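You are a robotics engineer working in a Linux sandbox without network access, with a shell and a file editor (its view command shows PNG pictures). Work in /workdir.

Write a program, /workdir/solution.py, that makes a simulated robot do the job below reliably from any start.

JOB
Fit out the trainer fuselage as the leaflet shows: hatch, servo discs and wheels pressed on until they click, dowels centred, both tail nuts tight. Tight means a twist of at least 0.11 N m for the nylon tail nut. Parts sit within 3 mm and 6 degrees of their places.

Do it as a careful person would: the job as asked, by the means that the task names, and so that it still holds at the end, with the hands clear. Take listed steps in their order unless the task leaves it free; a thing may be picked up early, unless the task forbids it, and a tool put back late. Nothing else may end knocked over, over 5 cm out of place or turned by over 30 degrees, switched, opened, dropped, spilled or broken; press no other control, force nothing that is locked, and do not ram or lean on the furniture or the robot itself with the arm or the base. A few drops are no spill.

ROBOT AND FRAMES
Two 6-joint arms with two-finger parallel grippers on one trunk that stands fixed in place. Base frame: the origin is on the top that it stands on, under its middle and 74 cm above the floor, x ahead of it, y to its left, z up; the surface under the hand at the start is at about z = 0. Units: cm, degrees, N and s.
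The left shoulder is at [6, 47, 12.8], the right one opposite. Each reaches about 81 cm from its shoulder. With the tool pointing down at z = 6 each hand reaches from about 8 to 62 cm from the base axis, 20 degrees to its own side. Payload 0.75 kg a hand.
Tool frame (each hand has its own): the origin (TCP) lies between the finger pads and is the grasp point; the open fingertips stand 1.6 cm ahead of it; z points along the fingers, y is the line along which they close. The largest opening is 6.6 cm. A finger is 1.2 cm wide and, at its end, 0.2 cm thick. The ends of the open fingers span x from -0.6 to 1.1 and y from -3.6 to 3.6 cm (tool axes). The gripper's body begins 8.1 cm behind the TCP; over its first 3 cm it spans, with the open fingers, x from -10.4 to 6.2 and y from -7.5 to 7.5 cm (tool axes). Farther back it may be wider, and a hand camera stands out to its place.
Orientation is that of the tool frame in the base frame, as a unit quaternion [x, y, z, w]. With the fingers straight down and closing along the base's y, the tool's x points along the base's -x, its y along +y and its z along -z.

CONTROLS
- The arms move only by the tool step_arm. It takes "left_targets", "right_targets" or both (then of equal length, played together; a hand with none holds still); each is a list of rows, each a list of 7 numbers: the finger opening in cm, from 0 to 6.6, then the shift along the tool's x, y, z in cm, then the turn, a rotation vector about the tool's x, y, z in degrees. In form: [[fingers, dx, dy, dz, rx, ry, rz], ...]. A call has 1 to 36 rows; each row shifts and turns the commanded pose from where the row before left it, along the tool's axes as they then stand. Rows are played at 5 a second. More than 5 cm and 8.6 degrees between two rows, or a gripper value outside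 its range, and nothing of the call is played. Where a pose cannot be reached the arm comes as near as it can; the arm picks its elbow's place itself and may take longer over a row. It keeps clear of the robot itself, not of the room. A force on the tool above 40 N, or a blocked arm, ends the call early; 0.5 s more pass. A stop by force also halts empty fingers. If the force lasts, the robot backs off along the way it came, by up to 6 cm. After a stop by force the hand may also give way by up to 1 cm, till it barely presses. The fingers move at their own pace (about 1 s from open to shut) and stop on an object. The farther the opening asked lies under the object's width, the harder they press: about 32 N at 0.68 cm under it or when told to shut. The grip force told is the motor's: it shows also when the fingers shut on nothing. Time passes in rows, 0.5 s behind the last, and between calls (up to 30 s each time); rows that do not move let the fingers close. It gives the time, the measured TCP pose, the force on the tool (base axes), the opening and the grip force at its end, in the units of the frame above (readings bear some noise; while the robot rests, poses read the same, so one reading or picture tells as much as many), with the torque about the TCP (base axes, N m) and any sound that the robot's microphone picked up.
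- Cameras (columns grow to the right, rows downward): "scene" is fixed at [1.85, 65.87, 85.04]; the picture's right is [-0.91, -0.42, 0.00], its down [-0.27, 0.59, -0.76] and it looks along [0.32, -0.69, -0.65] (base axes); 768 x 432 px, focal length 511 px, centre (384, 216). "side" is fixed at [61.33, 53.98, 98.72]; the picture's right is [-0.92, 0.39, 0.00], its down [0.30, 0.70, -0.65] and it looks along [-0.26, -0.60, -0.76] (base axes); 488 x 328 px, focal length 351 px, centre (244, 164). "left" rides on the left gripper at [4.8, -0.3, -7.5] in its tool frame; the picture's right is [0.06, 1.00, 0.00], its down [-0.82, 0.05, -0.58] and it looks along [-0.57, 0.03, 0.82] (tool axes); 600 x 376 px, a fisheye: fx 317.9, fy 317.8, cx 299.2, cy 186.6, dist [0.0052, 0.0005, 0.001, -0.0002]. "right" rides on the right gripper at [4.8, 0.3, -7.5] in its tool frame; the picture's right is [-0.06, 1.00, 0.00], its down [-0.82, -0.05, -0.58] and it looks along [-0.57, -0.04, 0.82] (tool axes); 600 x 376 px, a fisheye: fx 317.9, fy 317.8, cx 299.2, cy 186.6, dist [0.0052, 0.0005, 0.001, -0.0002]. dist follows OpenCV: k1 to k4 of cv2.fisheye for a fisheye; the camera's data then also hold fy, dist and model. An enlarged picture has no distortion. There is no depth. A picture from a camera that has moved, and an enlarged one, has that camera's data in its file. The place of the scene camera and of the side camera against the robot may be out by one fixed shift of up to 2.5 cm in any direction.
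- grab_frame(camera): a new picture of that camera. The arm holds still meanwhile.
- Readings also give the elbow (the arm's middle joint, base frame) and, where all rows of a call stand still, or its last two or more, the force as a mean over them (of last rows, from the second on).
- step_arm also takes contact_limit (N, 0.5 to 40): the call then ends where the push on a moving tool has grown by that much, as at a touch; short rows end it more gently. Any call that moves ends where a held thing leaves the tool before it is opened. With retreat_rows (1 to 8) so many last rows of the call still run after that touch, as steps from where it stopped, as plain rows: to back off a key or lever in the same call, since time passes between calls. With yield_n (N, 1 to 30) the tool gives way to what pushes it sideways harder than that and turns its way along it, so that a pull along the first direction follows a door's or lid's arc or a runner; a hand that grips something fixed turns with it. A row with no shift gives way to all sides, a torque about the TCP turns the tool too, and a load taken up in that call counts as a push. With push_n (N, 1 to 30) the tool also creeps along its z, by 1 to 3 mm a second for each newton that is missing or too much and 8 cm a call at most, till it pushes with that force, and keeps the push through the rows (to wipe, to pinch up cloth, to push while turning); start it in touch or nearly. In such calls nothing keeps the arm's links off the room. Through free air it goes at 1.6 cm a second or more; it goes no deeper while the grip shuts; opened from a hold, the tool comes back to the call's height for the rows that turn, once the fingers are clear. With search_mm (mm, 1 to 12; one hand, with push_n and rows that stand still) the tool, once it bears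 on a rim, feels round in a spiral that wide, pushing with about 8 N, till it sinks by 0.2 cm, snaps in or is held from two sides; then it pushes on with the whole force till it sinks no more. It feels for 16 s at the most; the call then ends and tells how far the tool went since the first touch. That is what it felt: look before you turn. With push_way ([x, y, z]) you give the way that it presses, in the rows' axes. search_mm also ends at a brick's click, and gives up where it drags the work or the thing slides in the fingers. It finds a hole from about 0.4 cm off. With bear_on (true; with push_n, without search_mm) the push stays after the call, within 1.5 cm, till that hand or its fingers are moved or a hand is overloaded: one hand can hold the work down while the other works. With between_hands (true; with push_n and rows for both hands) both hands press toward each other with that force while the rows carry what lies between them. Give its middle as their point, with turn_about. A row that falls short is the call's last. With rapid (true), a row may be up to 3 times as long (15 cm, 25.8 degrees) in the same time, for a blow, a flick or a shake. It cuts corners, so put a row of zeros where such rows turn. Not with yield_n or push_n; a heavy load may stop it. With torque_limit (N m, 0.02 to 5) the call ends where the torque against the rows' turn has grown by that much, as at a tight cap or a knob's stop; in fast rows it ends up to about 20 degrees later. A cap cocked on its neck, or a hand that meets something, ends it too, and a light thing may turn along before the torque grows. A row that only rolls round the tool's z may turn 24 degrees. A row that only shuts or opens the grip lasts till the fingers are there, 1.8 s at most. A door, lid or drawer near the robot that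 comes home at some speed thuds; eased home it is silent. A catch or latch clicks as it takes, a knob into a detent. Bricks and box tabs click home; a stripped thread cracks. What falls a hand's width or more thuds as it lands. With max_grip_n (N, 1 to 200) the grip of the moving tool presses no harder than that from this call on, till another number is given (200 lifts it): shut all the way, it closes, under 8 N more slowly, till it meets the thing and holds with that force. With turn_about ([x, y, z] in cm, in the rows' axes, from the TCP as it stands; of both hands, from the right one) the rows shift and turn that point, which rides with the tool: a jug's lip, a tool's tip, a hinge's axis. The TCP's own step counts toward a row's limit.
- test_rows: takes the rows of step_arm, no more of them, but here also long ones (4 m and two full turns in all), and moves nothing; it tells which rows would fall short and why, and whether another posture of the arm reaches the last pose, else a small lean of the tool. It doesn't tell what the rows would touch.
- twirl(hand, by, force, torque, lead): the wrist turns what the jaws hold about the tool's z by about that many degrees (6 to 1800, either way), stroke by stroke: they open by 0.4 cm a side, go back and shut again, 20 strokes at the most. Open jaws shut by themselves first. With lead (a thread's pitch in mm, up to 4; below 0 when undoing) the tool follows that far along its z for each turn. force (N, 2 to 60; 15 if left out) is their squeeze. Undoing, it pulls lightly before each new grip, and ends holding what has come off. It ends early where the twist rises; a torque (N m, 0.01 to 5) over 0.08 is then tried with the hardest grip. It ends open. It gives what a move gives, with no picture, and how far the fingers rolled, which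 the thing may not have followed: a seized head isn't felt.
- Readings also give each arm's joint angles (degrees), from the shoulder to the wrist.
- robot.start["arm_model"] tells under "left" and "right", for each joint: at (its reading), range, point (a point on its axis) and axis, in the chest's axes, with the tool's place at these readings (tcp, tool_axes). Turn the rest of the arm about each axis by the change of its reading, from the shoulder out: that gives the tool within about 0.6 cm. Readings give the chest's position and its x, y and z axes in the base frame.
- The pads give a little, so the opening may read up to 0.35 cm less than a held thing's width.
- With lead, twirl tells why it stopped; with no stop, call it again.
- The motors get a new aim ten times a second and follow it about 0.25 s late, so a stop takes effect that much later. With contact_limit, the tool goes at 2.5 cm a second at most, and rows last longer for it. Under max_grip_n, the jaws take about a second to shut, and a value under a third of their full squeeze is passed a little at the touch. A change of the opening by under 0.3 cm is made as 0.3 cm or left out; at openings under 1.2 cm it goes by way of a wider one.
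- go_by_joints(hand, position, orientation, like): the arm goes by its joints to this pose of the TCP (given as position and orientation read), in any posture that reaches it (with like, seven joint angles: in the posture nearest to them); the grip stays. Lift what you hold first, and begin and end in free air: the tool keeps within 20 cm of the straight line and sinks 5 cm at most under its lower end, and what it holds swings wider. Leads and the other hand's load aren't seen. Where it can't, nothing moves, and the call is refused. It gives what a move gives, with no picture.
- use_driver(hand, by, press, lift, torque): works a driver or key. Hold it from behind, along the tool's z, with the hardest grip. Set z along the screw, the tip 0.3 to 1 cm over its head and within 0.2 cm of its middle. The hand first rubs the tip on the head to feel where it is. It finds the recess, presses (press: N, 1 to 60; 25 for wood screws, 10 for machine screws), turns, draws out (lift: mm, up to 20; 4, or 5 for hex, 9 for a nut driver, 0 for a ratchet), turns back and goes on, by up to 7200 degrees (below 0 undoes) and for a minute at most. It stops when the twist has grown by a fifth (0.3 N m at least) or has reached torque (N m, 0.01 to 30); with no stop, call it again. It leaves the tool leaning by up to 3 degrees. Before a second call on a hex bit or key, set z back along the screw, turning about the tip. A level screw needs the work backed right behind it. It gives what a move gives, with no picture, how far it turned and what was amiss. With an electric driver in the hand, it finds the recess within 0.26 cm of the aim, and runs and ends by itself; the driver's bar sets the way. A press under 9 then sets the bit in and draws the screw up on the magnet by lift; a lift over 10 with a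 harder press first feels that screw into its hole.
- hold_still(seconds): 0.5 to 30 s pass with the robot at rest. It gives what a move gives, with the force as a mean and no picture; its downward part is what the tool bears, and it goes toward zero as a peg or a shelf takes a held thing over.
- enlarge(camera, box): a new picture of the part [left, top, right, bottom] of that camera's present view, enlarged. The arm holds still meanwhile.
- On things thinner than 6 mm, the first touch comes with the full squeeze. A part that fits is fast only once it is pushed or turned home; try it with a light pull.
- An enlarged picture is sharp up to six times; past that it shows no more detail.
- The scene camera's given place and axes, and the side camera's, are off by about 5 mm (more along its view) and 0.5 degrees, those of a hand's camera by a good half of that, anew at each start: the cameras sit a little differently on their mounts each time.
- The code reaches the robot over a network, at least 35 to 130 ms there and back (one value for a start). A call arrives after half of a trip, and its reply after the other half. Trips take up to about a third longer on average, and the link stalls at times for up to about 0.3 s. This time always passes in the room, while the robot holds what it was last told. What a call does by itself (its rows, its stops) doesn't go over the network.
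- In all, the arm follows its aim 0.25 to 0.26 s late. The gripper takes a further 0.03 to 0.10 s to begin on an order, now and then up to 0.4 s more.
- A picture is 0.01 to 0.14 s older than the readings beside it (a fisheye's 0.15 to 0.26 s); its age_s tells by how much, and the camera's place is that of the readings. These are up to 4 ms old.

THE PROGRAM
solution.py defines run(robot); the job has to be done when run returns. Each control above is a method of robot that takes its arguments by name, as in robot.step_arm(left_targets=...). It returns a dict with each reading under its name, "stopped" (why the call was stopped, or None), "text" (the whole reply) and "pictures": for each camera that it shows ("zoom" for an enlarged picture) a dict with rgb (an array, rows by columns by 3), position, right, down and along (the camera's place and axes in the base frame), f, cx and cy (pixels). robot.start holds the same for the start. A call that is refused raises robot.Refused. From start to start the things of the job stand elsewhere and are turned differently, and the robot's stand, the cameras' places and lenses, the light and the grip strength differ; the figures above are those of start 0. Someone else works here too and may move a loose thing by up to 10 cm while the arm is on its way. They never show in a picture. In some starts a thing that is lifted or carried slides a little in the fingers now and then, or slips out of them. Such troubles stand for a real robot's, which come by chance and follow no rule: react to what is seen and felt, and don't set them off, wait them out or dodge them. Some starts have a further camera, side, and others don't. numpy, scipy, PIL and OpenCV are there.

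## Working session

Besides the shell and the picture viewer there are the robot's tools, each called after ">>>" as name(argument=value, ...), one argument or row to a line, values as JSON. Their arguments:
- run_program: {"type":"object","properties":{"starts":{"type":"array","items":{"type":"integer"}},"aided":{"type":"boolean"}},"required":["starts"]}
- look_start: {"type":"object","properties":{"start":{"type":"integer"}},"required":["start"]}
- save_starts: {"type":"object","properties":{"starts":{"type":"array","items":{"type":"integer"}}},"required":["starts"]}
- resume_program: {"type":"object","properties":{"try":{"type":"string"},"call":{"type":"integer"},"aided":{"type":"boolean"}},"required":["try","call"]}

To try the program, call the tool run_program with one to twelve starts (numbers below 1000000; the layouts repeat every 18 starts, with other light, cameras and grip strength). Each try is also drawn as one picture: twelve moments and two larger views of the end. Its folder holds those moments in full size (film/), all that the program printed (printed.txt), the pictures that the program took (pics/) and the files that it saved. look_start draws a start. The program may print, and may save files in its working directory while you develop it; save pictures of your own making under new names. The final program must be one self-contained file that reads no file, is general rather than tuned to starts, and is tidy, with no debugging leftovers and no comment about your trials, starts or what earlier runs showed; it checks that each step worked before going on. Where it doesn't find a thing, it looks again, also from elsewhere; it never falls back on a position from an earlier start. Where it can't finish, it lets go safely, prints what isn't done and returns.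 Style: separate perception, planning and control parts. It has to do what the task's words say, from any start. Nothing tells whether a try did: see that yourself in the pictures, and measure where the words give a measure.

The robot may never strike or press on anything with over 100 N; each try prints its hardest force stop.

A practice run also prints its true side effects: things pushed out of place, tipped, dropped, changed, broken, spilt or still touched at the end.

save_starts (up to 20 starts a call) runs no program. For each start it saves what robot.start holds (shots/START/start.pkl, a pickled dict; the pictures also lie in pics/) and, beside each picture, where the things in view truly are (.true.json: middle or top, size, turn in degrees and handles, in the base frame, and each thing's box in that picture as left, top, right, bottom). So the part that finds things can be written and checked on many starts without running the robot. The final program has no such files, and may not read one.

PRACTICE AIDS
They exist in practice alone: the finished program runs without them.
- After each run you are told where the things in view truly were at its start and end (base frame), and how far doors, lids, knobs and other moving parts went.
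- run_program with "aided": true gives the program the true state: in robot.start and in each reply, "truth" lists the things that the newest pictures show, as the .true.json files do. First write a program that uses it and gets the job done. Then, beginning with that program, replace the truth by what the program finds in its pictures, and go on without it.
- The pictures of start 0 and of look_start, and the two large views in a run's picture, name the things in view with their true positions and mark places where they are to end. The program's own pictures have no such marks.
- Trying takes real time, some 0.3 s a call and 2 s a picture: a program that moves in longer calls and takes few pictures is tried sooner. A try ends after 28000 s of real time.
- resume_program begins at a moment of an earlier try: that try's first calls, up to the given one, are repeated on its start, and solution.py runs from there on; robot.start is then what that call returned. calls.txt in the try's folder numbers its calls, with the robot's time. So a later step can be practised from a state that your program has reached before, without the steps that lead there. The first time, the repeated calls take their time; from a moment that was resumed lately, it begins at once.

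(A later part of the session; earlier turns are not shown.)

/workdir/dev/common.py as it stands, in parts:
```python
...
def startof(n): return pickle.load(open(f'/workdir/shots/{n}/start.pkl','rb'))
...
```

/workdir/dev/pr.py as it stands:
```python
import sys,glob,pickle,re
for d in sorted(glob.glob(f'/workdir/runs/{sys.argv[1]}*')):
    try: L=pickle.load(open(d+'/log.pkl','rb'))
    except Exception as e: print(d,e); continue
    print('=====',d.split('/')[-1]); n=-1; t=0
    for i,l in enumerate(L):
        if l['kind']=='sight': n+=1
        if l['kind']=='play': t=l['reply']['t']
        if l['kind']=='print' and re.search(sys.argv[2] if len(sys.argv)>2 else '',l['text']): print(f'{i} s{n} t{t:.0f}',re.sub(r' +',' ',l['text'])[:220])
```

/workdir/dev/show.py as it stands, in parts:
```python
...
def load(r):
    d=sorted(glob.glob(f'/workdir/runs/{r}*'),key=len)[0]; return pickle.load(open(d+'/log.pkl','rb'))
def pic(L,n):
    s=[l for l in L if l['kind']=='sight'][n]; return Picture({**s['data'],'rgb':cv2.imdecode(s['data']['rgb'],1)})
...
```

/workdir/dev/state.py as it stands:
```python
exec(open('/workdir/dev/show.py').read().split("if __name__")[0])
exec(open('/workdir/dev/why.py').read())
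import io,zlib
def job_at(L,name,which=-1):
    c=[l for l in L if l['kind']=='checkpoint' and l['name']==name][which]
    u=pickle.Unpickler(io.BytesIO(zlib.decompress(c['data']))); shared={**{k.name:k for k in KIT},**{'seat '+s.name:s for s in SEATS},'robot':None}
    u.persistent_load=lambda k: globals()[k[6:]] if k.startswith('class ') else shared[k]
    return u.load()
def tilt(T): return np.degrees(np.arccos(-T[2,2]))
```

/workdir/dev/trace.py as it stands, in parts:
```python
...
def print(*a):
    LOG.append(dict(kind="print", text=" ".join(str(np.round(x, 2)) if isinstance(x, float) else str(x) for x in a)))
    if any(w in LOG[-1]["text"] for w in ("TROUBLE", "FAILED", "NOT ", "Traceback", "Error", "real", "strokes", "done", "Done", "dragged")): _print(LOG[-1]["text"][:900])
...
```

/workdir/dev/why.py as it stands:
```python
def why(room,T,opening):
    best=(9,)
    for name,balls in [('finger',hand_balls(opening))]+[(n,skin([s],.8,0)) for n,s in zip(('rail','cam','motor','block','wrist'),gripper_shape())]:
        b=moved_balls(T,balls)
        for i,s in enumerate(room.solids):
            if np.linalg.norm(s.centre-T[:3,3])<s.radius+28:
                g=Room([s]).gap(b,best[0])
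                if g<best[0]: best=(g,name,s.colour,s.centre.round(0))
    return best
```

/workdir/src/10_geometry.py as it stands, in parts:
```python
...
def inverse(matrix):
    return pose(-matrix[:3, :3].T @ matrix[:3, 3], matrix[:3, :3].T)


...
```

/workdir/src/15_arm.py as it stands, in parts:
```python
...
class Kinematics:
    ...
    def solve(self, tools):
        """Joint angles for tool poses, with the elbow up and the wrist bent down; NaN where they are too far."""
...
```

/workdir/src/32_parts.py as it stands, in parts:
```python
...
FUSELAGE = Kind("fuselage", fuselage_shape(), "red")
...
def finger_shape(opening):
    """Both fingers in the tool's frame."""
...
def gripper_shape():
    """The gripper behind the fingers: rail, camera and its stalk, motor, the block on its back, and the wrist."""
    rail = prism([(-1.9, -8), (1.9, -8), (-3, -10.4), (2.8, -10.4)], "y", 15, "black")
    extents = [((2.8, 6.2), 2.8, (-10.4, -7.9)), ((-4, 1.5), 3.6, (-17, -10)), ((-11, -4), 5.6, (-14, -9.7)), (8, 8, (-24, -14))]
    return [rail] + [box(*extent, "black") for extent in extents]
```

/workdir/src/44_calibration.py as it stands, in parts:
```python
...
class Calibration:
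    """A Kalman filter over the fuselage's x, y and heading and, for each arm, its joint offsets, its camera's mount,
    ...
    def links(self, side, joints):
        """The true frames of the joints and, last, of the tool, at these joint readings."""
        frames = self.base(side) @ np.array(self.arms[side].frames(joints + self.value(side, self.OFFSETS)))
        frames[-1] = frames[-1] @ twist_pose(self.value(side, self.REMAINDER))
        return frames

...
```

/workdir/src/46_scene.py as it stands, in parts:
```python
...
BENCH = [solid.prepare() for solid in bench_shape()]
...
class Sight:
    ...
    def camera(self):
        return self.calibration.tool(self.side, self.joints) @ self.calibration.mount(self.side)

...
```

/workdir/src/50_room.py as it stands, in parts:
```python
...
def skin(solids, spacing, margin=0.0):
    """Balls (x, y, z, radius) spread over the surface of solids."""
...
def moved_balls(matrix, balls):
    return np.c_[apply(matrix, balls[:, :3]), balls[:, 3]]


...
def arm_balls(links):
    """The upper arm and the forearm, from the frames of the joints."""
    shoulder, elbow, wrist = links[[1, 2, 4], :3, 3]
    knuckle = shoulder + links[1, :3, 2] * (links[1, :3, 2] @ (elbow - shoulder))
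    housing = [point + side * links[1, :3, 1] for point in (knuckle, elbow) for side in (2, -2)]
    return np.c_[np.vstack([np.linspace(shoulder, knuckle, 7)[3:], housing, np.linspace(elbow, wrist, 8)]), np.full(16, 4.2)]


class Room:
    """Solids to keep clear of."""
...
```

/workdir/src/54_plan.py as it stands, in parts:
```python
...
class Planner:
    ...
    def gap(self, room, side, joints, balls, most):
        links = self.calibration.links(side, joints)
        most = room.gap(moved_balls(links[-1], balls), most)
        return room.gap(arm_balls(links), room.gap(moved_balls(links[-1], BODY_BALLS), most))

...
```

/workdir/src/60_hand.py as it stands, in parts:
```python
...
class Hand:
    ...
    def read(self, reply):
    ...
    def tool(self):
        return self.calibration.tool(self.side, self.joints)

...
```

```bash
cd /workdir; ls runs/026_start14 runs/026_start14/film | head -50; cat dev/common.py; python dev/pr.py 026_start14; python dev/pr.py 026_start4
```

```text
runs/026_start14:
calls.txt
film
film.png
log.pkl
pics
printed.txt
solution.py

runs/026_start14/film:
00_0s.png
01_29s.png
02_47s.png
03_102s.png
04_133s.png
05_157s.png
06_209s.png
07_245s.png
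08_306s.png
09_377s.png
10_451s.png
11_544s.png
import sys,glob,pickle,time,json,os
from PIL import Image
for f in sorted(glob.glob('/workdir/src/*.py')): exec(compile(open(f).read(),f,'exec'))
np.set_printoptions(precision=2,suppress=True,linewidth=220)
def draw(pic,solids,others=(),col=(255,0,255),img=None,count=900):
    img=pic.rgb.copy() if img is None else img
    o=Outline(pic,list(solids)+placed(others,np.eye(4),False),count)
    for p,k in zip(o.pixels,o.known):
        x,y=np.rint(p).astype(int); img[y,x]=col if k else (0,255,255)
    return img
def sheet(ims,out,cols=3,scale=1,rot=True):
    if os.path.exists(out): os.remove(out)
    ims=[np.ascontiguousarray(i[::-1,::-1]) if rot else i for i in ims]
    h=max(i.shape[0] for i in ims); w=max(i.shape[1] for i in ims); rows=(len(ims)+cols-1)//cols
    M=np.zeros((rows*h,cols*w,3),np.uint8)
    for k,i in enumerate(ims): M[k//cols*h:k//cols*h+i.shape[0],k%cols*w:k%cols*w+i.shape[1]]=i
    if scale!=1: M=cv2.resize(M,None,fx=scale,fy=scale,interpolation=cv2.INTER_AREA)
    Image.fromarray(M).save(out)
class NS(dict):
    __getattr__=dict.__getitem__
def rtool(r,h): return pose(r[h+'_position'],Rotation.from_quat(r[h+'_orientation']).as_matrix())
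def bundle(build,P,sig,pics,poses,widths,pose_doubt=(1,3),others=None,prior_poses=None,verbose=True):
    "poses: camera<-model for each picture (list of lists of pictures allowed)"
    P=NS(P); P0=dict(P); names=[n for n in P if sig.get(n,sig['*'])>0]; sg=np.array([sig.get(n,sig['*']) for n in names]); poses=list(poses)
    for width in widths:
        sol=build(P); base=[s.points for s in sol]; off=np.r_[0,np.cumsum([len(b) for b in base])]; B=np.vstack(base)
        D=np.array([(np.vstack([s.points for s in build(NS({**P,n:P[n]+1e-4}))])-B)/1e-4 for n in names])
        A=[];E=[];W=[]
        for k,(pl,T) in enumerate(zip(pics,poses)):
            pl=pl if isinstance(pl,list) else [pl]; Js=[];es=[];ws=[]
            for pic in pl:
                o=Outline(pic,placed(sol,T)+(placed(others[k],np.eye(4),False) if others else []),1500)
                if len(o.points)<5: continue
                d=D[:,off[o.source[:,0]]+o.source[:,1]]*(1-o.share)[:,None]+D[:,off[o.source[:,0]]+o.source[:,2]]*o.share[:,None]
                Jp=np.einsum('nij,ij->in',d,o.gradient()@T[:3,:3]); sc=1 if width<4 else 2
                Js.append(np.c_[Jp,o.jacobian()]); es.append(Evidence(o,int(3*width/sc+3),sc)); ws.append(o.weight)
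            ev=es[0]; ev.offsets,ev.scores=np.vstack([e.offsets for e in es]),np.vstack([e.scores for e in es])
            A.append(np.vstack(Js)); E.append(ev); W.append(np.concatenate(ws))
        n=len(names); N=n+6*len(pics); x=np.zeros(N)
        for it in range(6):
            H=np.zeros((N,N)); g=np.zeros(N); H[:n,:n]=np.diag(1/sg**2); g[:n]=np.array([P0[m]-P[m] for m in names])/sg**2; q=[]
            for k in range(len(pics)):
                ix=np.r_[np.arange(n),n+6*k+np.arange(6)]
                offs,mer=E[k].match(A[k]@x[ix],np.full(len(A[k]),width)); w=W[k]*mer/(width**2+1)
                H[np.ix_(ix,ix)]+=A[k].T@(A[k]*w[:,None]); g[ix]+=A[k].T@(w*offs)
                if prior_poses:
                    I=np.linalg.inv(prior_poses[k][1]); H[np.ix_(ix[n:],ix[n:])]+=I; g[ix[n:]]+=I@pose_twist(prior_poses[k][0]@inverse(poses[k]))
                else: H[ix[n:],ix[n:]]+=1/np.diag(doubt(*pose_doubt))
                q.append(mer@W[k]/W[k].sum())
            x=np.linalg.solve(H,g)
        for m,d in zip(names,x): P[m]+=d
        poses=[twist_pose(x[n+6*k:n+6*k+6])@T for k,T in enumerate(poses)]
    sd=np.sqrt(np.diag(np.linalg.inv(H)))
    if verbose:
        print('quality',np.array(q)); print(', '.join(f'{m}={P[m]:.3f}'+(f'(±{s:.2f})' if s>0.02 else '') for m,s in zip(names,sd)))
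    return P,poses
def survey(n):
    f=glob.glob(f'/workdir/runs/01[34]_start{n}/log.pkl')
    return pickle.load(open(f[0],'rb')) if f else None
def startof(n): return pickle.load(open(f'/workdir/shots/{n}/start.pkl','rb'))
def truthof(n):
    out={}
    for f in glob.glob(f'/workdir/shots/{n}/pics/*.true.json'):
        for t in json.load(open(f))['things']: out[(t['name'],*t['centre'])]=t
    return list(out.values())
ORIGIN={0:(44,2.5),1:(39,7.5),2:(39,17.5),3:(39,17.5),4:(44,2.5),5:(44,12.5),6:(39,17.5),7:(39,12.5),8:(39,17.5),9:(44,12.5),10:(44,12.5),11:(44,12.5),12:(44,12.5),13:(39,17.5),14:(44,17.5),15:(44,12.5),16:(39,17.5),17:(44,12.5)}
NAMES={'fuel tank':TANK,'receiver pack':PACK,'radio receiver':RECEIVER,'tray servo':SERVO,'wing dowel':DOWEL,'tailplane':TAILPLANE,'tail fin':FIN,'tank hatch':HATCH,'servo disc':DISC,'nylon tail nut':NUT}
def truepose(t):
    k=NAMES[t['name']]; R=spin('z',t['yaw']+180); c=apply(R,k.centre); return shift(t['centre'][0]-c[0],t['centre'][1]-c[1])@R@k.rests[0]
def fusof(n): return shift(*ORIGIN[n%18])@spin('z',90)
===== 026_start14
51 s11 t108 wheel grip miss [ 0.1 -0.04 -0.12] width -0.38 tilt 3.04 left 32.5
86 s16 t118 right wheel try 0 miss [ 0.04 -0.17 0.08]
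90 s16 t133 wiggled [-0.04 -0.12 0.95]
100 s17 t133 right wheel try 1 miss [-0.03 -0.09 -0.04]
107 s18 t141 right wheel short 1.28 
111 s18 t144 shove from [-0.12 -1.77 0.21] 4.52
113 s18 t146 shoved 1.45 1.28 [ 0.03 -0.35 0.15] 
115 s18 t149 press 0.45 [-0.18 0.14 0.33] [3.5, 4.9, -5.3] 
117 s18 t152 press 0.72 [-0.23 0.24 0.41] [6.0, 6.5, -5.6] 
119 s18 t155 press 1 [-0.27 0.29 0.4 ] [19.6, 3.1, -1.1] 
126 s19 t160 right wheel seen 0.88 short 0.11 aside 0.33 angle 3.57
127 s19 t160 right wheel NOT SEATED
138 s20 t177 wheel grip miss [-0.1 -0.14 0.13] width -0.28 tilt 13.27 left 32.6
143 s21 t179 right wheel short -0.09 
145 s21 t180 right wheel TROUBLE out of reach at [-9.49 -9.58 4.01] from [-9.49 -9.59 3.49]
151 s22 t182 right wheel seen 0.64 short -0.03 aside 0.44 angle 179.88
152 s22 t182 right wheel NOT SEATED
163 s23 t198 wheel grip miss [ 0.03 -0.01 -0. ] width -0.32 tilt 18.06 left 33.3
198 s28 t210 right wheel try 0 miss [ 0.06 -0.17 -0.05]
202 s28 t225 wiggled [ 0.08 -0.1 0.09]
226 s31 t225 right wheel TROUBLE out of reach at [22.79 19.48 2.79] from [22.79 19.48 2.79]
240 s33 t246 spot try 0 miss [0.29 0.08 0.05]
241 s33 t246 spot short 0.05 
248 s34 t260 right wheel NOT SEATED
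259 s35 t276 wheel grip miss [ 0.04 0.08 -0.08] width -0.33 tilt 18.2 left 33.0
278 s38 t290 right wheel try 0 miss [ 0.14 -0.2 0.12]
282 s38 t298 wiggled [ 0.09 -0.18 1.02]
308 s41 t298 right wheel try 1 miss [-0.04 -0.04 -0.06]
312 s41 t314 wiggled [-0.04 0.17 -0.05]
322 s42 t314 right wheel try 2 miss [ 0.02 -0.08 0.01]
326 s42 t322 wiggled [ 0.19 -0.11 0.27]
352 s45 t322 right wheel try 3 miss [ 0.01 -0.13 0.04]
356 s45 t338 wiggled [-0.07 -0.07 1.05]
382 s48 t338 right wheel try 4 miss [-0.01 -0.1 0.11]
386 s48 t354 wiggled [-0.21 -0.07 1.34]
403 s50 t354 right wheel try 5 miss [ 0.11 -0.1 0. ]
407 s50 t367 wiggled [-0.26 -0.05 1.25]
430 s53 t367 right wheel try 6 miss [-0.01 -0.04 0.02]
434 s53 t382 wiggled [-0.12 0.31 -0.08]
440 s54 t387 stuck 1.9 1.15 1.88
441 s54 t387 right wheel short 1.88 
445 s54 t393 shove from [-0.08 -2.14 0.11] 4.46
447 s54 t396 shoved 1.45 1.88 [ 0.42 -1.53 0.4 ] 
449 s54 t398 press 0.45 [ 0.47 -1.36 0.53] [27.6, -9.1, -5.2] 
451 s54 t401 press 0.72 [ 0.45 -1.34 0.53] [27.9, -7.2, -6.6] 
453 s54 t403 press stopped 1 stopped in row 6 (left hand): the force on the tool passed its limit at 40 N (the readings are from after the stop); the commanded pose is now the measured one [ 0.71 -1.53 0.63] snap
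460 s55 t408 right wheel seen 0.62 short 0.26 aside 0.43 angle 3.51
465 s56 t418 left wheel TROUBLE it is not where it was at [-9.57 -9.64 3.57] from [-9.57 -9.64 3.57]
535 s65 t482 left wheel NOT SEATED
598 s71 t538 wheel grip miss [-0.08 -0.14 -0.02] width -0.34 tilt 27.52 left 32.7
602 s72 t540 left wheel short -21.3 
603 s72 t540 left wheel TROUBLE out of reach at [ -9.62 -11.68 3.62] from [ -9.62 -11.68 3.62]
610 s73 t544 left wheel seen 0.91 short -21.31 aside 0.26 angle 28.05
611 s73 t544 left wheel NOT SEATED
612 s73 t544  gaps[index])
 ~~~~~~~~~~~~~^^^^^^^^^^^^^^^^^^^^^^^^^^^^^^^^^^^^
 File "solution.py", line 1090, in hand_gap
 return self.gap(moved_balls(tool, BODY_BALLS), self.gap(moved_balls(tool, hand_balls(opening)), most))
 ~~~~~~
613 s73 t544 real 1141 cpu 110
===== 026_start4
50 s11 t100 wheel grip miss [ 0.09 -0.09 0.06] width -0.3 tilt 29.13 right 27.4
79 s16 t110 right wheel TROUBLE stopped (right hand): the force on the tool passed its limit at 40 N (the readings are from after the stop); the commanded pose is now the measured one at [16.2 25.5 2.87] from [16.2 25.5 2.87]
94 s18 t131 spot try 0 miss [-0.04 -0.13 -0.1 ]
95 s18 t131 spot short -0.1 
104 s19 t150 right wheel NOT SEATED
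105 s19 t150 right wheel FAILED no grip reaches both the part and its place
117 s20 t167 wheel grip miss [ 0.01 -0.04 -0.06] width -0.35 tilt 22.1 left 27.6
134 s23 t177 left wheel try 0 miss [ 0.01 -0.1 -0.11]
141 s24 t186 wiggled [-0.01 -0.79 -0.13]
147 s25 t191 stuck 1.41 -0.05 0.29
150 s25 t195 stuck 0.29 -0.05 0.29
151 s25 t195 left wheel short 0.29 
153 s25 t198 press 0.45 [-0.03 0. -0.12] [-15.2, 8.3, -2.0] 
155 s25 t200 press 0.72 [ 0.01 -0.11 -0.16] [-19.4, 5.3, -2.1] snap
162 s26 t205 left wheel seen 0.94 short 0.17 aside 0.33 angle 0.86
174 s27 t222 dowel grip miss [-0.07 -0.04 -0.11] width -0.13 tilt 19.99 right 28.0
200 s31 t227 front dowel try 0 miss [ 0.06 -0.07 0.04]
214 s33 t246 thread 0 [ 0.08 -0.18 -0.01]
215 s33 t246  scan -0.07 [ 0.07 -0.18 -0.11] [-6.8, -3.8, 3.0]
216 s33 t246  scan -0.14 [ 0.04 -0.18 -0.17] [-6.4, -4.8, 3.3]
217 s33 t246  scan -0.21 [ 0.05 -0.17 -0.19] [-6.8, -3.5, 6.1]
218 s33 t246  scan -0.28 [ 0.06 -0.17 -0.19] [-5.7, -1.9, 9.5]
219 s33 t246  scan -0.35 [ 0.06 -0.17 -0.22] [-6.0, -1.3, 8.9]
220 s33 t246  scan -0.42 [ 0.07 -0.18 -0.23] [-5.3, -2.7, 7.6]
221 s33 t246  scan -0.35 [ 0.05 -0.18 -0.22] [-6.4, -3.2, -2.3]
222 s33 t246  scan -0.28 [ 0.06 -0.18 -0.2 ] [-4.8, -2.4, -2.8]
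223 s33 t246  scan -0.21 [ 0.07 -0.18 -0.18] [-4.7, -4.2, -3.3]
224 s33 t246  scan -0.14 [ 0.07 -0.18 -0.15] [-4.7, -2.6, -3.2]
225 s33 t246  scan -0.07 [ 0.05 -0.18 -0.06] [-4.2, -3.7, -4.5]
226 s33 t246  scan -0.0 [ 0.03 -0.18 -0.05] [-4.4, -3.3, -4.7]
227 s33 t246  scan 0.07 [-0. -0.18 -0.03] [-4.9, -2.9, -6.4]
228 s33 t246  scan 0.14 [-0. -0.21 -0.03] [-4.2, -3.5, -7.1]
229 s33 t246  scan 0.21 [-0.01 -0.21 -0.02] [-3.3, -1.9, -7.1]
230 s33 t246  scan 0.28 [-0.02 -0.21 0.01] [-4.3, -3.0, -7.0]
231 s33 t246  scan 0.35 [-0.03 -0.22 0.05] [-3.8, -1.9, -6.9]
232 s33 t246  scan 0.42 [-0.05 -0.22 0.1 ] [-3.8, -3.7, -10.0]
233 s33 t246  scan 0.35 [-0.03 -0.23 0.05] [-6.5, -3.2, 0.2]
234 s33 t246  scan 0.28 [ 0.01 -0.23 0.04] [-5.2, -2.1, 3.5]
235 s33 t246  scan 0.21 [ 0.02 -0.23 0.03] [-5.0, -1.9, 2.2]
236 s33 t246  scan 0.14 [ 0.06 -0.2 0.01] [-4.8, -2.2, 1.8]
237 s33 t246  scan 0.07 [ 0.07 -0.19 -0.01] [-4.4, -2.5, 3.0]
238 s33 t246  scan 0.0 [ 0.08 -0.19 -0.04] [-4.1, -1.9, 4.2]
243 s34 t268 thread 1 [ 0.04 -0.2 -0.05]
244 s34 t268  scan -0.07 [ 0.06 -0.2 -0.13] [-10.4, -10.9, 1.0]
245 s34 t268  scan -0.14 [ 0.06 -0.2 -0.15] [-4.0, -0.4, 8.3]
246 s34 t268  scan -0.21 [ 0.08 -0.2 -0.22] [-5.5, 0.3, 8.4]
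247 s34 t268  scan -0.28 [ 0.08 -0.21 -0.25] [-3.8, -1.2, 8.0]
248 s34 t268  scan -0.35 [ 0.07 -0.21 -0.26] [-4.8, -1.2, 8.3]
249 s34 t268  scan -0.42 [ 0.07 -0.2 -0.29] [-4.9, -2.1, 8.6]
250 s34 t268  scan -0.35 [ 0.06 -0.2 -0.28] [-4.1, -2.7, -2.4]
251 s34 t268  scan -0.28 [ 0.06 -0.2 -0.26] [-5.1, -2.8, -2.9]
252 s34 t268  scan -0.21 [ 0.07 -0.2 -0.2 ] [-5.5, -2.7, -4.0]
253 s34 t268  scan -0.14 [ 0.09 -0.2 -0.15] [-4.2, -3.4, -4.4]
254 s34 t268  scan -0.07 [ 0.07 -0.19 -0.13] [-5.3, -3.1, -4.8]
255 s34 t268  scan -0.0 [ 0.06 -0.19 -0.12] [-3.6, -2.5, -4.0]
256 s34 t268  scan 0.07 [-0.01 -0.21 -0.1 ] [-4.9, -2.7, -5.9]
257 s34 t268  scan 0.14 [-0.03 -0.21 -0.08] [-4.6, -3.4, -7.1]
258 s34 t268  scan 0.21 [-0.04 -0.21 -0.05] [-4.1, -2.3, -6.7]
259 s34 t268  scan 0.28 [-0.02 -0.22 0.01] [-4.3, -2.4, -7.3]
260 s34 t268  scan 0.35 [-0.04 -0.22 0.06] [-3.6, -0.7, -6.7]
261 s34 t268  scan 0.42 [-0.04 -0.22 0.08] [-4.3, -1.7, -8.7]
262 s34 t268  scan 0.35 [-0.04 -0.21 0.03] [-5.4, -3.0, 0.7]
263 s34 t268  scan 0.28 [-0.01 -0.21 0.02] [-4.5, -1.3, 2.0]
264 s34 t268  scan 0.21 [ 0. -0.21 0.01] [-4.2, -1.7, 1.8]
265 s34 t268  scan 0.14 [ 0.03 -0.22 0.01] [-4.7, -1.2, 3.1]
266 s34 t268  scan 0.07 [ 0.04 -0.22 -0.01] [-4.7, -1.5, 2.5]
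267 s34 t268  scan 0.0 [ 0.05 -0.22 -0.04] [-4.0, 0.1, 5.2]
272 s35 t291 thread 2 [ 0.04 -0.21 -0.05]
273 s35 t291  scan -0.07 [ 0.06 -0.21 -0.1 ] [-11.0, -10.4, -0.4]
274 s35 t291  scan -0.14 [ 0.06 -0.21 -0.12] [-4.1, -1.6, 6.0]
275 s35 t291  scan -0.21 [ 0.06 -0.23 -0.17] [-3.6, 0.0, 7.4]
276 s35 t291  scan -0.28 [ 0.06 -0.23 -0.19] [-3.6, 0.3, 8.8]
277 s35 t291  scan -0.35 [ 0.05 -0.23 -0.21] [-4.1, -1.4, 7.6]
278 s35 t291  scan -0.42 [ 0.03 -0.23 -0.22] [-4.9, -2.1, 9.8]
279 s35 t291  scan -0.35 [ 0.03 -0.23 -0.21] [-4.8, -3.0, -1.1]
280 s35 t291  scan -0.28 [ 0.04 -0.23 -0.19] [-4.7, -2.8, -2.6]
281 s35 t291  scan -0.21 [ 0.05 -0.23 -0.17] [-4.9, -1.6, -3.0]
282 s35 t291  scan -0.14 [ 0.05 -0.23 -0.15] [-4.9, -2.5, -3.9]
283 s35 t291  scan -0.07 [ 0.06 -0.21 -0.14] [-4.6, -2.2, -3.8]
284 s35 t291  scan -0.0 [ 0.06 -0.21 -0.11] [-5.3, -2.4, -4.5]
285 s35 t291  scan 0.07 [ 0.04 -0.23 -0.07] [-4.2, -3.6, -5.1]
286 s35 t291  scan 0.14 [ 0.03 -0.23 -0.06] [-4.5, -2.5, -6.1]
287 s35 t291  scan 0.21 [ 0.02 -0.23 -0.05] [-4.1, -3.0, -8.0]
288 s35 t291  scan 0.28 [ 0.01 -0.24 -0.03] [-4.4, -2.3, -7.7]
289 s35 t291  scan 0.35 [-0.02 -0.24 0.06] [-3.7, -3.5, -8.3]
290 s35 t291  scan 0.42 [-0.03 -0.24 0.08] [-4.0, -3.0, -8.4]
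291 s35 t291  scan 0.35 [ 0.02 -0.24 -0.02] [-3.2, -0.2, 2.6]
292 s35 t291  scan 0.28 [ 0.02 -0.24 -0.03] [-3.9, 0.7, 3.3]
293 s35 t291  scan 0.21 [ 0.01 -0.24 -0.05] [-4.1, -0.8, 3.9]
294 s35 t291  scan 0.14 [ 0.01 -0.24 -0.06] [-3.9, -0.6, 4.3]
295 s35 t291  scan 0.07 [ 0.02 -0.22 -0.08] [-4.1, -0.8, 7.5]
296 s35 t291  scan 0.0 [ 0.01 -0.22 -0.1 ] [-5.2, -0.9, 6.3]
301 s36 t314 thread 3 [ 0.03 -0.26 -0.01]
302 s36 t314  scan -0.07 [ 0.04 -0.25 -0.1 ] [-10.5, -9.2, 0.0]
303 s36 t314  scan -0.14 [ 0.05 -0.25 -0.11] [-6.1, -3.5, 4.6]
304 s36 t314  scan -0.21 [ 0.05 -0.25 -0.12] [-6.2, -3.3, 6.6]
305 s36 t314  scan -0.28 [ 0.05 -0.25 -0.14] [-6.2, -2.8, 7.1]
306 s36 t314  scan -0.35 [ 0.05 -0.25 -0.15] [-6.0, -3.6, 7.9]
307 s36 t314  scan -0.42 [ 0.05 -0.26 -0.19] [-6.7, -3.2, 9.7]
308 s36 t314  scan -0.35 [ 0.05 -0.26 -0.18] [-3.6, -1.9, 0.6]
309 s36 t314  scan -0.28 [ 0.05 -0.26 -0.16] [-5.5, -1.5, -2.0]
310 s36 t314  scan -0.21 [ 0.05 -0.26 -0.15] [-5.4, -2.8, -4.1]
311 s36 t314  scan -0.14 [ 0.06 -0.24 -0.12] [-5.0, -2.3, -3.3]
312 s36 t314  scan -0.07 [ 0.06 -0.24 -0.1 ] [-5.2, -3.8, -4.0]
313 s36 t314  scan -0.0 [ 0.06 -0.24 -0.07] [-5.0, -3.2, -4.7]
314 s36 t314  scan 0.07 [ 0.04 -0.24 -0.05] [-4.6, -3.2, -6.3]
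315 s36 t314  scan 0.14 [ 0.03 -0.24 -0.03] [-4.2, -2.1, -5.8]
316 s36 t314  scan 0.21 [ 0.01 -0.24 -0.01] [-4.7, -2.0, -6.2]
317 s36 t314  scan 0.28 [-0.02 -0.25 -0.01] [-3.8, -2.3, -6.3]
318 s36 t314  scan 0.35 [-0.01 -0.25 0.08] [-2.8, -3.5, -8.4]
319 s36 t314  scan 0.42 [-0.01 -0.25 0.08] [-4.0, -2.9, -9.9]
320 s36 t314  scan 0.35 [ 0.03 -0.25 0.03] [-4.6, -3.2, 1.0]
321 s36 t314  scan 0.28 [ 0.02 -0.27 -0.04] [-6.9, -3.6, 0.7]
322 s36 t314  scan 0.21 [ 0.02 -0.27 -0.06] [-7.0, -4.5, 1.5]
323 s36 t314  scan 0.14 [ 0.03 -0.27 -0.07] [-4.5, -2.1, 4.3]
324 s36 t314  scan 0.07 [ 0.03 -0.27 -0.07] [-4.2, -1.3, 5.3]
325 s36 t314  scan 0.0 [ 0.04 -0.27 -0.08] [-4.4, -3.3, 4.8]
330 s37 t337 thread 4 [ 0.04 -0.28 -0.05]
331 s37 t337  scan -0.07 [ 0.04 -0.29 -0.08] [-10.5, -10.0, -0.1]
332 s37 t337  scan -0.14 [ 0.06 -0.3 -0.16] [-4.6, -2.1, 4.7]
333 s37 t337  scan -0.21 [ 0.06 -0.3 -0.18] [-4.6, -0.5, 8.6]
334 s37 t337  scan -0.28 [ 0.05 -0.56 -0.17] [1.0, 1.4, 1.9]
335 s37 t337  scan -0.35 [-0.03 -0.85 -0.19] [0.4, 0.8, 2.5]
339 s37 t343 front dowel short -0.02 
345 s38 t347 front dowel seen 0.53 short 0.28 aside 0.02 angle 0.15
346 s38 t347 front dowel NOT SEATED
350 s39 t349 front dowel TROUBLE it is not where it was at [-13.42 0.28 12.08] from [-13.42 0.28 12.08]
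354 s40 t349 front dowel seen 0.48 short 0.33 aside 0.04 angle 0.22
355 s40 t349 front dowel NOT SEATED
365 s41 t359 dowel grip miss [ 0.02 -0.05 -0.09] width -0.16 tilt 39.78 right 28.1
369 s41 t360 front dowel short 0.05 
375 s42 t364 front dowel seen 0.72 short -0.04 aside 0.03 angle 0.62
386 s43 t373 dowel grip miss [-0.02 -0.04 -0.01] width -0.13 tilt 19.71 right 28.4
413 s47 t380 rear dowel try 0 miss [ 0.01 -0.12 -0.08]
427 s49 t399 thread 0 [-0.02 -0.64 -0.05]
431 s49 t401 rear dowel short 0.03 
437 s50 t405 rear dowel seen 0.64 short 0.23 aside 0.03 angle 0.26
438 s50 t405 rear dowel NOT SEATED
448 s51 t412 dowel grip miss [-0.06 -0.06 0.02] width -0.13 tilt 10.0 right 28.0
451 s51 t414 rear dowel short 0.05 
457 s52 t417 rear dowel seen 0.6 short 0.02 aside 0.01 angle 0.39
468 s53 t432 tail nut grip miss [0.14 0.09 0.08] width -0.16 tilt 9.87 right 28.3
486 s56 t446 spot try 0 miss [ 0.04 0.06 -0.17]
487 s56 t446 spot short -0.17 
493 s57 t453 spot seen 0.62 short 0.34 aside 0.17 angle 6.08
503 s58 t468 tail nut grip miss [ 0.09 -0.07 0.02] width -0.14 tilt 14.78 right 28.0
522 s61 t481 spot try 0 miss [-0.15 0.12 -0.15]
523 s61 t481 spot short -0.15 
529 s62 t488 spot seen 0.68 short 0.02 aside 0.08 angle 2.32
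539 s63 t506 tailplane grip miss [ 0.02 0.07 -0.1 ] width -0.13 tilt 14.88 right 27.5
562 s67 t512 tailplane try 0 miss [-0.06 -0.02 -0.07]
563 s67 t512 s_quat().tolist(), like=self.reply[self.side + "_joint angles"])
 ^^^^^^^^^^^^^^^^^^^^^^^^^^^^^^^^^^^^^^^^^^^^^^^^^^^^^^^^^^^^^^^^^^^^^^^^^^^^^^^^^^^^^^^^^^^^^^^^^^^^^^^^^^^^^^^^^^^^^^^^
 File "solution.py", line 1550, i
564 s67 t512 real 1125 cpu 89
```

View /workdir/start0/pics/000_scene.png

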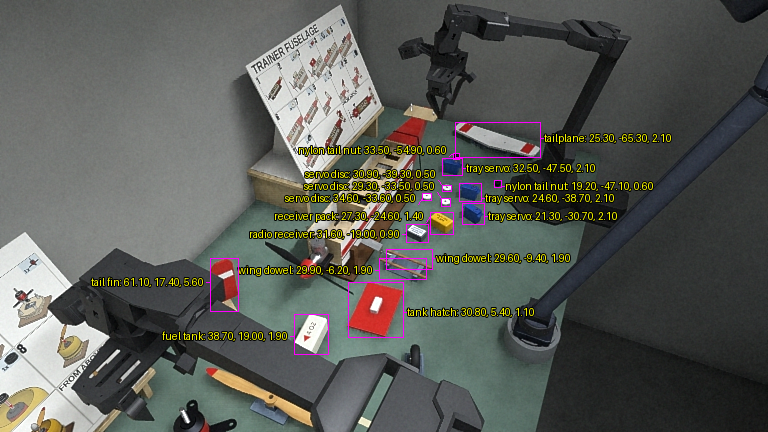

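```bash
cd /workdir; cat dev/wheelopt.py; cat dev/plantest.py | head -40; python dev/show.py 026_start4 56 82 | cut -c1-230; python - <<'E'
exec(open('dev/common.py').read())
c=Calibration(startof(0)); a=c.arms['right']; print(a.lengths,a.bend,a.limits.T)
E
```

```text
exec(open('/workdir/dev/plantest.py').read().split("if __name__")[0]); exec(open('/workdir/dev/why.py').read())
BODY0=skin(gripper_shape(),0.5,0); FB=lambda o: skin(finger_shape(o),0.4,0)
F1,F2=FB(5.15),FB(5.15)
cal,sc,pl=world(0); seat=SEATS[16]
fus=Room([box((-39,0),8,(6,13),'ply'),box((-12.45,-.05),8,(6,13.5),'ply')]); eas=Room(BENCH[3:5]); res=[]
for depth in (0.3,0.55,0.8):
  for aside in (0.2,0.5):
    res=[]
    for tilt in range(2,14):
        for a in range(-26,-8):
            T0=seat.pose@spin('y',a)@spin('z',180)@Grip((0,0,0),90,tilt,5.5,depth,aside=aside).tool
            Ts=np.array([seat.before(b)@T0 for b in (1.3,2.5)]); sl=pl.slack('right',Ts).min()
            if sl<1: continue
            g1=fus.gap(moved_balls(Ts[0],BODY0),1); g2=eas.gap(moved_balls(Ts[1],BODY0),1); g3=eas.gap(moved_balls(Ts[1],F1),1)
            res.append((min(g1,g2,g3),g1,g2,g3,sl,tilt,a))
    res.sort(key=lambda r:-r[0])
    for r in res[:2]: print(depth,aside,'cam %.2f body %.2f finger %.2f slack %.0f tilt %d roll %d'%r[1:])
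print(cal.arms['right'].bend, cal.arms['right'].limits, cal.arms['right'].lengths)
exec(open('/workdir/dev/common.py').read())
KN={k.name:k for k in KIT}
WHEELS={6:[(13,18,-12),(21,16,-12)],7:[(12,24,-25),(20,20,-25)],0:[(13,26,22),(21,29,22)],1:[(5,26,23),(13,29,23)],2:[(12,18,37),(19,24,37)],3:[(14,27,-21),(6,30,-21)],4:[(16,26,153),(24,22,153)],5:[(7,28,29),(14,32,29)],9:[(13,20,21),(21,24,21)],10:[(7,30,-4),(15.6,29.4,-4)],11:[(12,15,5),(21,16,5)],13:[(13,18,-12),(21,16,-12)],14:[(14,18,10),(23,19,10)]}
def world(n):
    cal=Calibration(startof(n)); cal.state[:2]=ORIGIN[n]; sc=Scene()
    sc.loose=[Thing(NAMES[t['name']],inverse(fusof(n))@truepose(t)) for t in truthof(n)]+[Thing(WHEEL,shift(x,y,3.05)@spin('z',h)) for x,y,h in WHEELS.get(n,[])]
    sc.stands=[s for t in sc.loose for s in placed(t.kind.stand,t.pose)]
    return cal,sc,Planner(cal,sc)
def tilt(T): return np.degrees(np.arccos(-T[2,2]))
if __name__=='__main__':
  for n in map(int,sys.argv[1:]):
    cal,sc,pl=world(n); o=[]; t0=time.time(); tr=0
    for seat in SEATS:
        for k in range(3):
            things=[t for t in sc.loose if t.kind is seat.kind]
            if not things: break
            p=pl.choose(things,seat)
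            if p is None: o.append(seat.name+" NONE"); break
            T=p.seated@p.grip.tool; t1=time.time()
            try: r=pl.route(p.side,cal.joints(p.side,shift(z=2.5)@p.pick()),cal.joints(p.side,p.seat.before(p.seat.clear)@T),np.vstack([hand_balls(p.grip.width),moved_balls(inverse(p.grip.tool),SKINS[seat.kind])]),p.thing)
            except Trouble: o.append('NOROUTE')
            tr+=time.time()-t1
            o.append(f"{seat.name[:2]}{'' if p.seat is seat else '>'}{p.side[0].upper()}{tilt(T):.0f}:{p.cost:.0f}"); p.thing.pose=p.seated
            if p.seat is seat: sc.loose.remove(p.thing); sc.fitted.append(p.thing); break
    print(n,ORIGIN[n],' '.join(o),f'{time.time()-t0:.0f}s/{tr:.0f}s',flush=True)
56   fit s13 wheel q0.88 n353 s0.2 d [-0.    0.01 -0.01] [-0.49 -0.13 -0.11]
57   fit s13 fuselage q0.61 n714 s3.2 d [-0.11 -0.14  0.01] [ 0.53  0.06 -0.18]
58   homed [0.76 1.47 0.5 ]
59   homed [0.75 0.94 0.22]
60   homed [0.71 0.51 0.22]
62   fit s14 wheel q0.88 n351 s0.1 d [-0.   -0.01  0.  ] [0.03 0.1  0.11]
63   fit s14 fuselage q0.61 n728 s1.6 d [-0.01  0.04 -0.02] [ 0.15 -0.07  0.01]
64   homed [0.69 0.11 0.23]
65   homed [0.68 1.49 0.2 ]
66   homed [0.7  0.98 0.21]
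67   homed [0.7  0.52 0.23]
69   fit s15 wheel q0.88 n352 s0.0 d [-0.    0.01  0.  ] [-0.   -0.05  0.02]
70   fit s15 fuselage q0.59 n743 s2.0 d [-0.02 -0.01 -0.02] [-0.03  0.05  0.12]
71   homed [0.7  0.14 0.23]
72   homed [0.69 1.48 0.21]
73   homed [0.7  0.97 0.22]
74   homed [0.7  0.52 0.22]
76   fit s16 wheel q0.88 n353 s0.0 d [0. 0. 0.] [ 0.02 -0.03  0.02]
77   fit s16 fuselage q0.62 n731 s1.9 d [0.02 0.02 0.02] [ 0.07 -0.09 -0.07]
78   homed [0.69 0.12 0.21]
79 >> right wheel TROUBLE stopped (right hand): the force on the tool passed its limit at 40 N (the readings are from after the stop); the commanded pose is now the measured one at [16.2  25.5   2.87] from 
80 t122.9 r put_back/slide/follow n2  tip [ -8.57 -12.14   3.46] lag [ 1.9  -0.34  0.84  0.16 -0.92 -0.2 ] -+-++- F [-11.9  -3.   -4.7] o5.17  
81 t130.7 r go/travel/follow n20  tip [15.68 23.89  4.34] lag [ 0.07 -0.87  1.27 -1.3  -0.89 -0.02] +++--- F [-0.3 -5.4  0.3] o5.17  
[30.59 30.   19.97] 11.22248851677802 [[-175. -104.    2. -175. -105. -175.]
 [ 175.   70.  178.  175.  126.  175.]]
```

```bash
cd /workdir; python dev/show.py 026_start4 p 12 13 16; grep -n "" runs/026_start4/calls.txt | sed -n 28,62p | cut -c1-260
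```

```text
28:28 92.7 s step_arm
29:29 92.8 s enlarge
30:30 93.7 s go_by_joints
31:31 94.5 s go_by_joints
32:32 95.3 s go_by_joints
33:33 96.9 s step_arm
34:34 97.7 s go_by_joints
35:35 98.5 s go_by_joints
36:36 100.2 s step_arm
37:37 101.8 s step_arm
38:38 101.9 s enlarge
39:39 110.1 s step_arm
40:40 110.2 s enlarge
41:41 111.2 s go_by_joints
42:42 112.0 s go_by_joints
43:43 112.8 s go_by_joints
44:44 112.8 s enlarge
45:45 113.8 s go_by_joints
46:46 114.7 s go_by_joints
47:47 115.5 s go_by_joints
48:48 116.3 s go_by_joints
49:49 116.3 s enlarge
50:50 117.3 s go_by_joints
51:51 118.1 s go_by_joints
52:52 118.9 s go_by_joints
53:53 119.7 s go_by_joints
54:54 119.8 s enlarge
55:55 120.8 s go_by_joints
56:56 121.9 s go_by_joints
57:57 122.9 s step_arm
58:58 130.7 s step_arm
59:59 130.8 s enlarge
60:60 131.7 s go_by_joints
61:61 132.5 s go_by_joints
62:62 133.3 s go_by_joints
```

View /workdir/v/a.png

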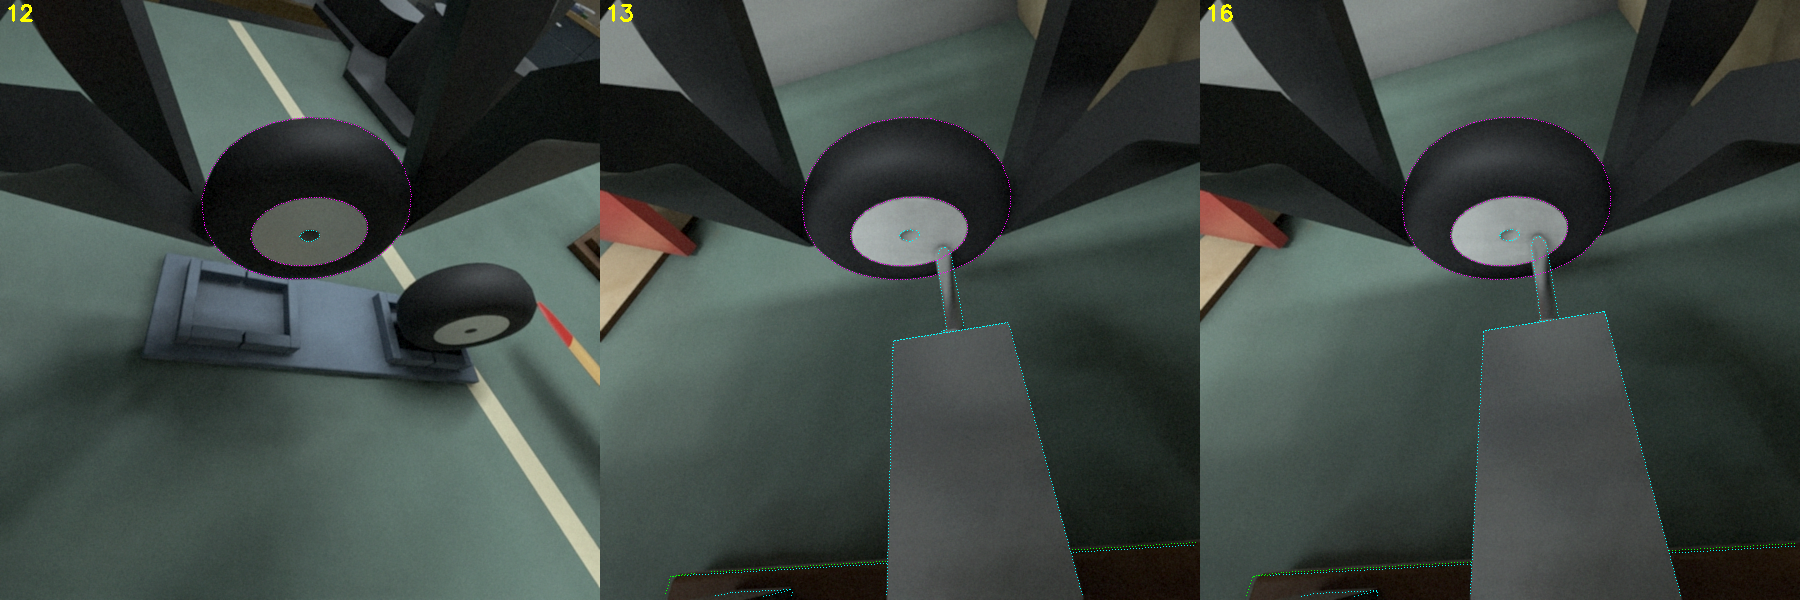

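```bash
cd /workdir; ls runs/026_start4/film; python - <<'E'
exec(open('dev/state.py').read())
L=load('026_start4'); job=job_at(L,'right wheel'); cal=job.calibration
S=[l for l in L if l['kind']=='sight']
for n in (13,14,15,16):
    s=S[n]; cal.state=s['state'].copy(); p=pic(L,n); j=cal.arms['right'].solve(p.camera@inverse(cal.drawn_mounts['right'])); T=cal.tool('right',j)
    print(n,j,T[:3,3],T[:3,2],T[:3,0])
names=['rail','cam','motor','block','wrist','f1','f2','f3','f4']
for nm,sol in zip(names,gripper_shape()+finger_shape(5.2)):
    B=moved_balls(T,skin([sol],0.4))
    print(nm,'leaflet %.2f shelf %.2f fus %.2f'%(Room(BENCH[3:4]).gap(B,9),Room(BENCH[4:5]).gap(B,9),Room(FUSELAGE.solids).gap(B,9)),B[:,:3].min(0),B[:,:3].max(0))
A=arm_balls(cal.links('right',j)); print([round(Room(BENCH[3:5]).gap(a[None],30),1) for a in A])
E
```

```text
00_0s.png
01_29s.png
02_48s.png
03_110s.png
04_131s.png
05_169s.png
06_200s.png
07_249s.png
08_291s.png
09_359s.png
10_426s.png
11_521s.png
13 [37.54 56.82 32.67  5.42 72.15 40.89] [ -9.05 -12.31   5.55] [ 0.25 -0.18 -0.95] [ 0.04  0.98 -0.18]
14 [37.53 56.55 34.16  5.59 70.88 40.46] [ -8.94 -12.13   5.02] [ 0.25 -0.19 -0.95] [ 0.04  0.98 -0.19]
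15 [37.51 56.84 33.56  5.55 71.41 40.3 ] [ -8.97 -12.15   5.03] [ 0.25 -0.19 -0.95] [ 0.03  0.98 -0.18]
16 [37.56 57.01 33.21  5.41 71.68 40.67] [ -8.95 -12.14   5.04] [ 0.25 -0.19 -0.95] [ 0.04  0.98 -0.18]
rail leaflet 1.25 shelf 0.85 fus 3.50 [-18.9  -13.23  10.42] [-3.6  -7.37 17.35]
cam leaflet 7.26 shelf 6.62 fus 0.20 [-12.78  -7.93  11.06] [-9.33 -4.09 14.76]
motor leaflet 2.67 shelf 4.74 fus 4.88 [-15.05 -14.22  13.82] [-9.63 -7.47 22.38]
block leaflet 0.96 shelf 4.01 fus 9.00 [-15.54 -21.17  14.29] [ -8.79 -13.43  21.07]
wrist leaflet 3.28 shelf 7.27 fus 3.96 [-18.92 -13.5   16.61] [-8.4  -3.69 29.59]
f1 leaflet 9.00 shelf 9.00 fus 2.76 [ -6.89 -13.56   4.01] [-4.88 -9.74  9.69]
f2 leaflet 8.53 shelf 8.41 fus 3.54 [ -8.05 -13.7    8.48] [-4.88 -8.36 14.34]
f3 leaflet 3.92 shelf 2.46 fus 1.70 [-14.56 -13.66   2.71] [-11.02  -9.85   7.66]
f4 leaflet 0.91 shelf 0.17 fus 2.50 [-16.14 -13.79   6.51] [-12.47  -8.46  12.25]
[30, 30, 30, 30, 30, 30, np.float64(28.5), np.float64(26.3), np.float64(27.4), np.float64(24.3), np.float64(21.4), np.float64(18.5), np.float64(15.4), np.float64(12.3), np.float64(9.2), np.float64(6.1)]
```

```bash
cd /workdir; python - <<'E'
exec(open('dev/state.py').read())
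seen=set()
for f in glob.glob('/workdir/shots/*/pics/*.true.json'):
    for t in json.load(open(f))['things']:
        k=(t['name'],tuple(t.get('size',())))
        if k not in seen: seen.add(k); print(t)
E
cat dev/refit.py; grep -il wheel runs/*/printed.txt | head -20
```

```text
{'name': 'fuel tank', 'centre': [21.5, 33.7, 1.9], 'size': [9.8, 4.0, 3.8], 'yaw': -82.0, 'tilt': 0, 'foot_top_z': [0.0, 3.8], 'box': [182, 257, 206, 290]}
{'name': 'receiver pack', 'centre': [22.4, -8.5, 1.4], 'size': [3.0, 5.2, 2.8], 'yaw': -89.0, 'tilt': 0, 'foot_top_z': [0.0, 2.8], 'box': [245, 169, 262, 184]}
{'name': 'radio receiver', 'centre': [29.1, -11.8, 0.9], 'size': [2.8, 4.5, 1.8], 'yaw': -85.0, 'tilt': 0, 'foot_top_z': [0.0, 1.8], 'box': [232, 160, 247, 171]}
{'name': 'tray servo', 'centre': [15.3, -11.1, 2.1], 'size': [2.0, 5.4, 4.2], 'yaw': -92.0, 'tilt': 0, 'foot_top_z': [0.0, 4.2], 'box': [267, 170, 284, 184]}
{'name': 'wing dowel', 'centre': [22.6, 2.3, 1.9], 'size': [0.6, 11.6, 0.6], 'yaw': -86.0, 'tilt': 13, 'foot_top_z': [1.5, 2.3], 'box': [235, 195, 256, 202]}
{'name': 'tailplane', 'centre': [46.7, -48.3, 2.1], 'size': [7.6, 26.0, 0.6], 'yaw': -86.0, 'tilt': 0, 'foot_top_z': [1.8, 2.4], 'box': [217, 84, 271, 104]}
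{'name': 'tail fin', 'centre': [38.2, 37.1, 5.6], 'size': [8.4, 9.0, 11.2], 'yaw': -56.0, 'tilt': 0, 'foot_top_z': [0.0, 11.2], 'box': [121, 233, 153, 279]}
{'name': 'tank hatch', 'centre': [27.6, 16.2, 1.1], 'size': [12.4, 8.0, 2.2], 'yaw': -91.0, 'tilt': 0, 'foot_top_z': [0.0, 2.2], 'box': [184, 216, 206, 245]}
{'name': 'servo disc', 'centre': [21.9, -13.0, 0.5], 'size': [2.4, 2.4, 0.9], 'yaw': -96.0, 'tilt': 0, 'foot_top_z': [0.0, 0.9], 'box': [256, 167, 263, 173]}
{'name': 'nylon tail nut', 'centre': [8.7, -23.3, 0.6], 'size': [1.8, 1.8, 1.1], 'yaw': -93.0, 'tilt': 0, 'foot_top_z': [0.0, 1.1]}
exec(open('/workdir/dev/show.py').read().split("if __name__")[0])
def fits(L,name,q=0.7):
    last={}
    for l in L:
        if l['kind']=='fit' and l['name']==name and l['quality']>q: last[l['sight']]=l
    return last
def sights(L): return [l for l in L if l['kind']=='sight']
if __name__=='__main__':
    L=load('023_start5'); F=fits(L,'tailplane',.75); print(list(F))
    def build(P):
        return [prism(mirrored([(P.a,0),(P.b,P.by),(P.c,13),(P.d,13),(P.e,P.ey),(P.f,0)]),'z',(0,.6),'white'),
          *[box((P.r0,P.r1),(s*P.ry0,s*P.ry1),(.5,.604),'red') for s in(1,-1)],*[bore(P.r,(0,s*P.hy),.6) for s in(1,-1)]]
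    P=dict(a=4.0,b=1.8,by=12,c=.6,d=-2.8,e=-3.6,ey=12.2,f=-3.59,r0=-3.5,r1=1.7,ry0=8.6,ry1=11.4,r=.26,hy=3.3)
    ns=list(F); pics=[pic(L,n) for n in ns]; poses=[F[n]['pose']@shift(.3) for n in ns]
    L2=load([r for r in sorted(os.listdir('/workdir/runs')) if r.startswith('020')][0])
    for r in [r for r in sorted(os.listdir('/workdir/runs')) if r.startswith('020')]:
        L2=load(r); F2=fits(L2,'tailplane',.75); pics+=[pic(L2,n) for n in F2]; poses+=[F2[n]['pose']@shift(.3) for n in F2]
    bundle(build,P,{'*':.1,'f':.02},pics,poses,(4,2,1.5,1))
    L=load('023_start3'); F=fits(L,'fuselage',.55); print({n:(round(l['quality'],2),l['count']) for n,l in F.items()})
runs/020_start14/printed.txt
runs/024_start5/printed.txt
runs/024_start7/printed.txt
runs/025_start11/printed.txt
runs/025_start15/printed.txt
runs/025_start8/printed.txt
runs/026_start10/printed.txt
runs/026_start11/printed.txt
runs/026_start14/printed.txt
runs/026_start15/printed.txt
runs/026_start4/printed.txt
runs/026_start5/printed.txt
```

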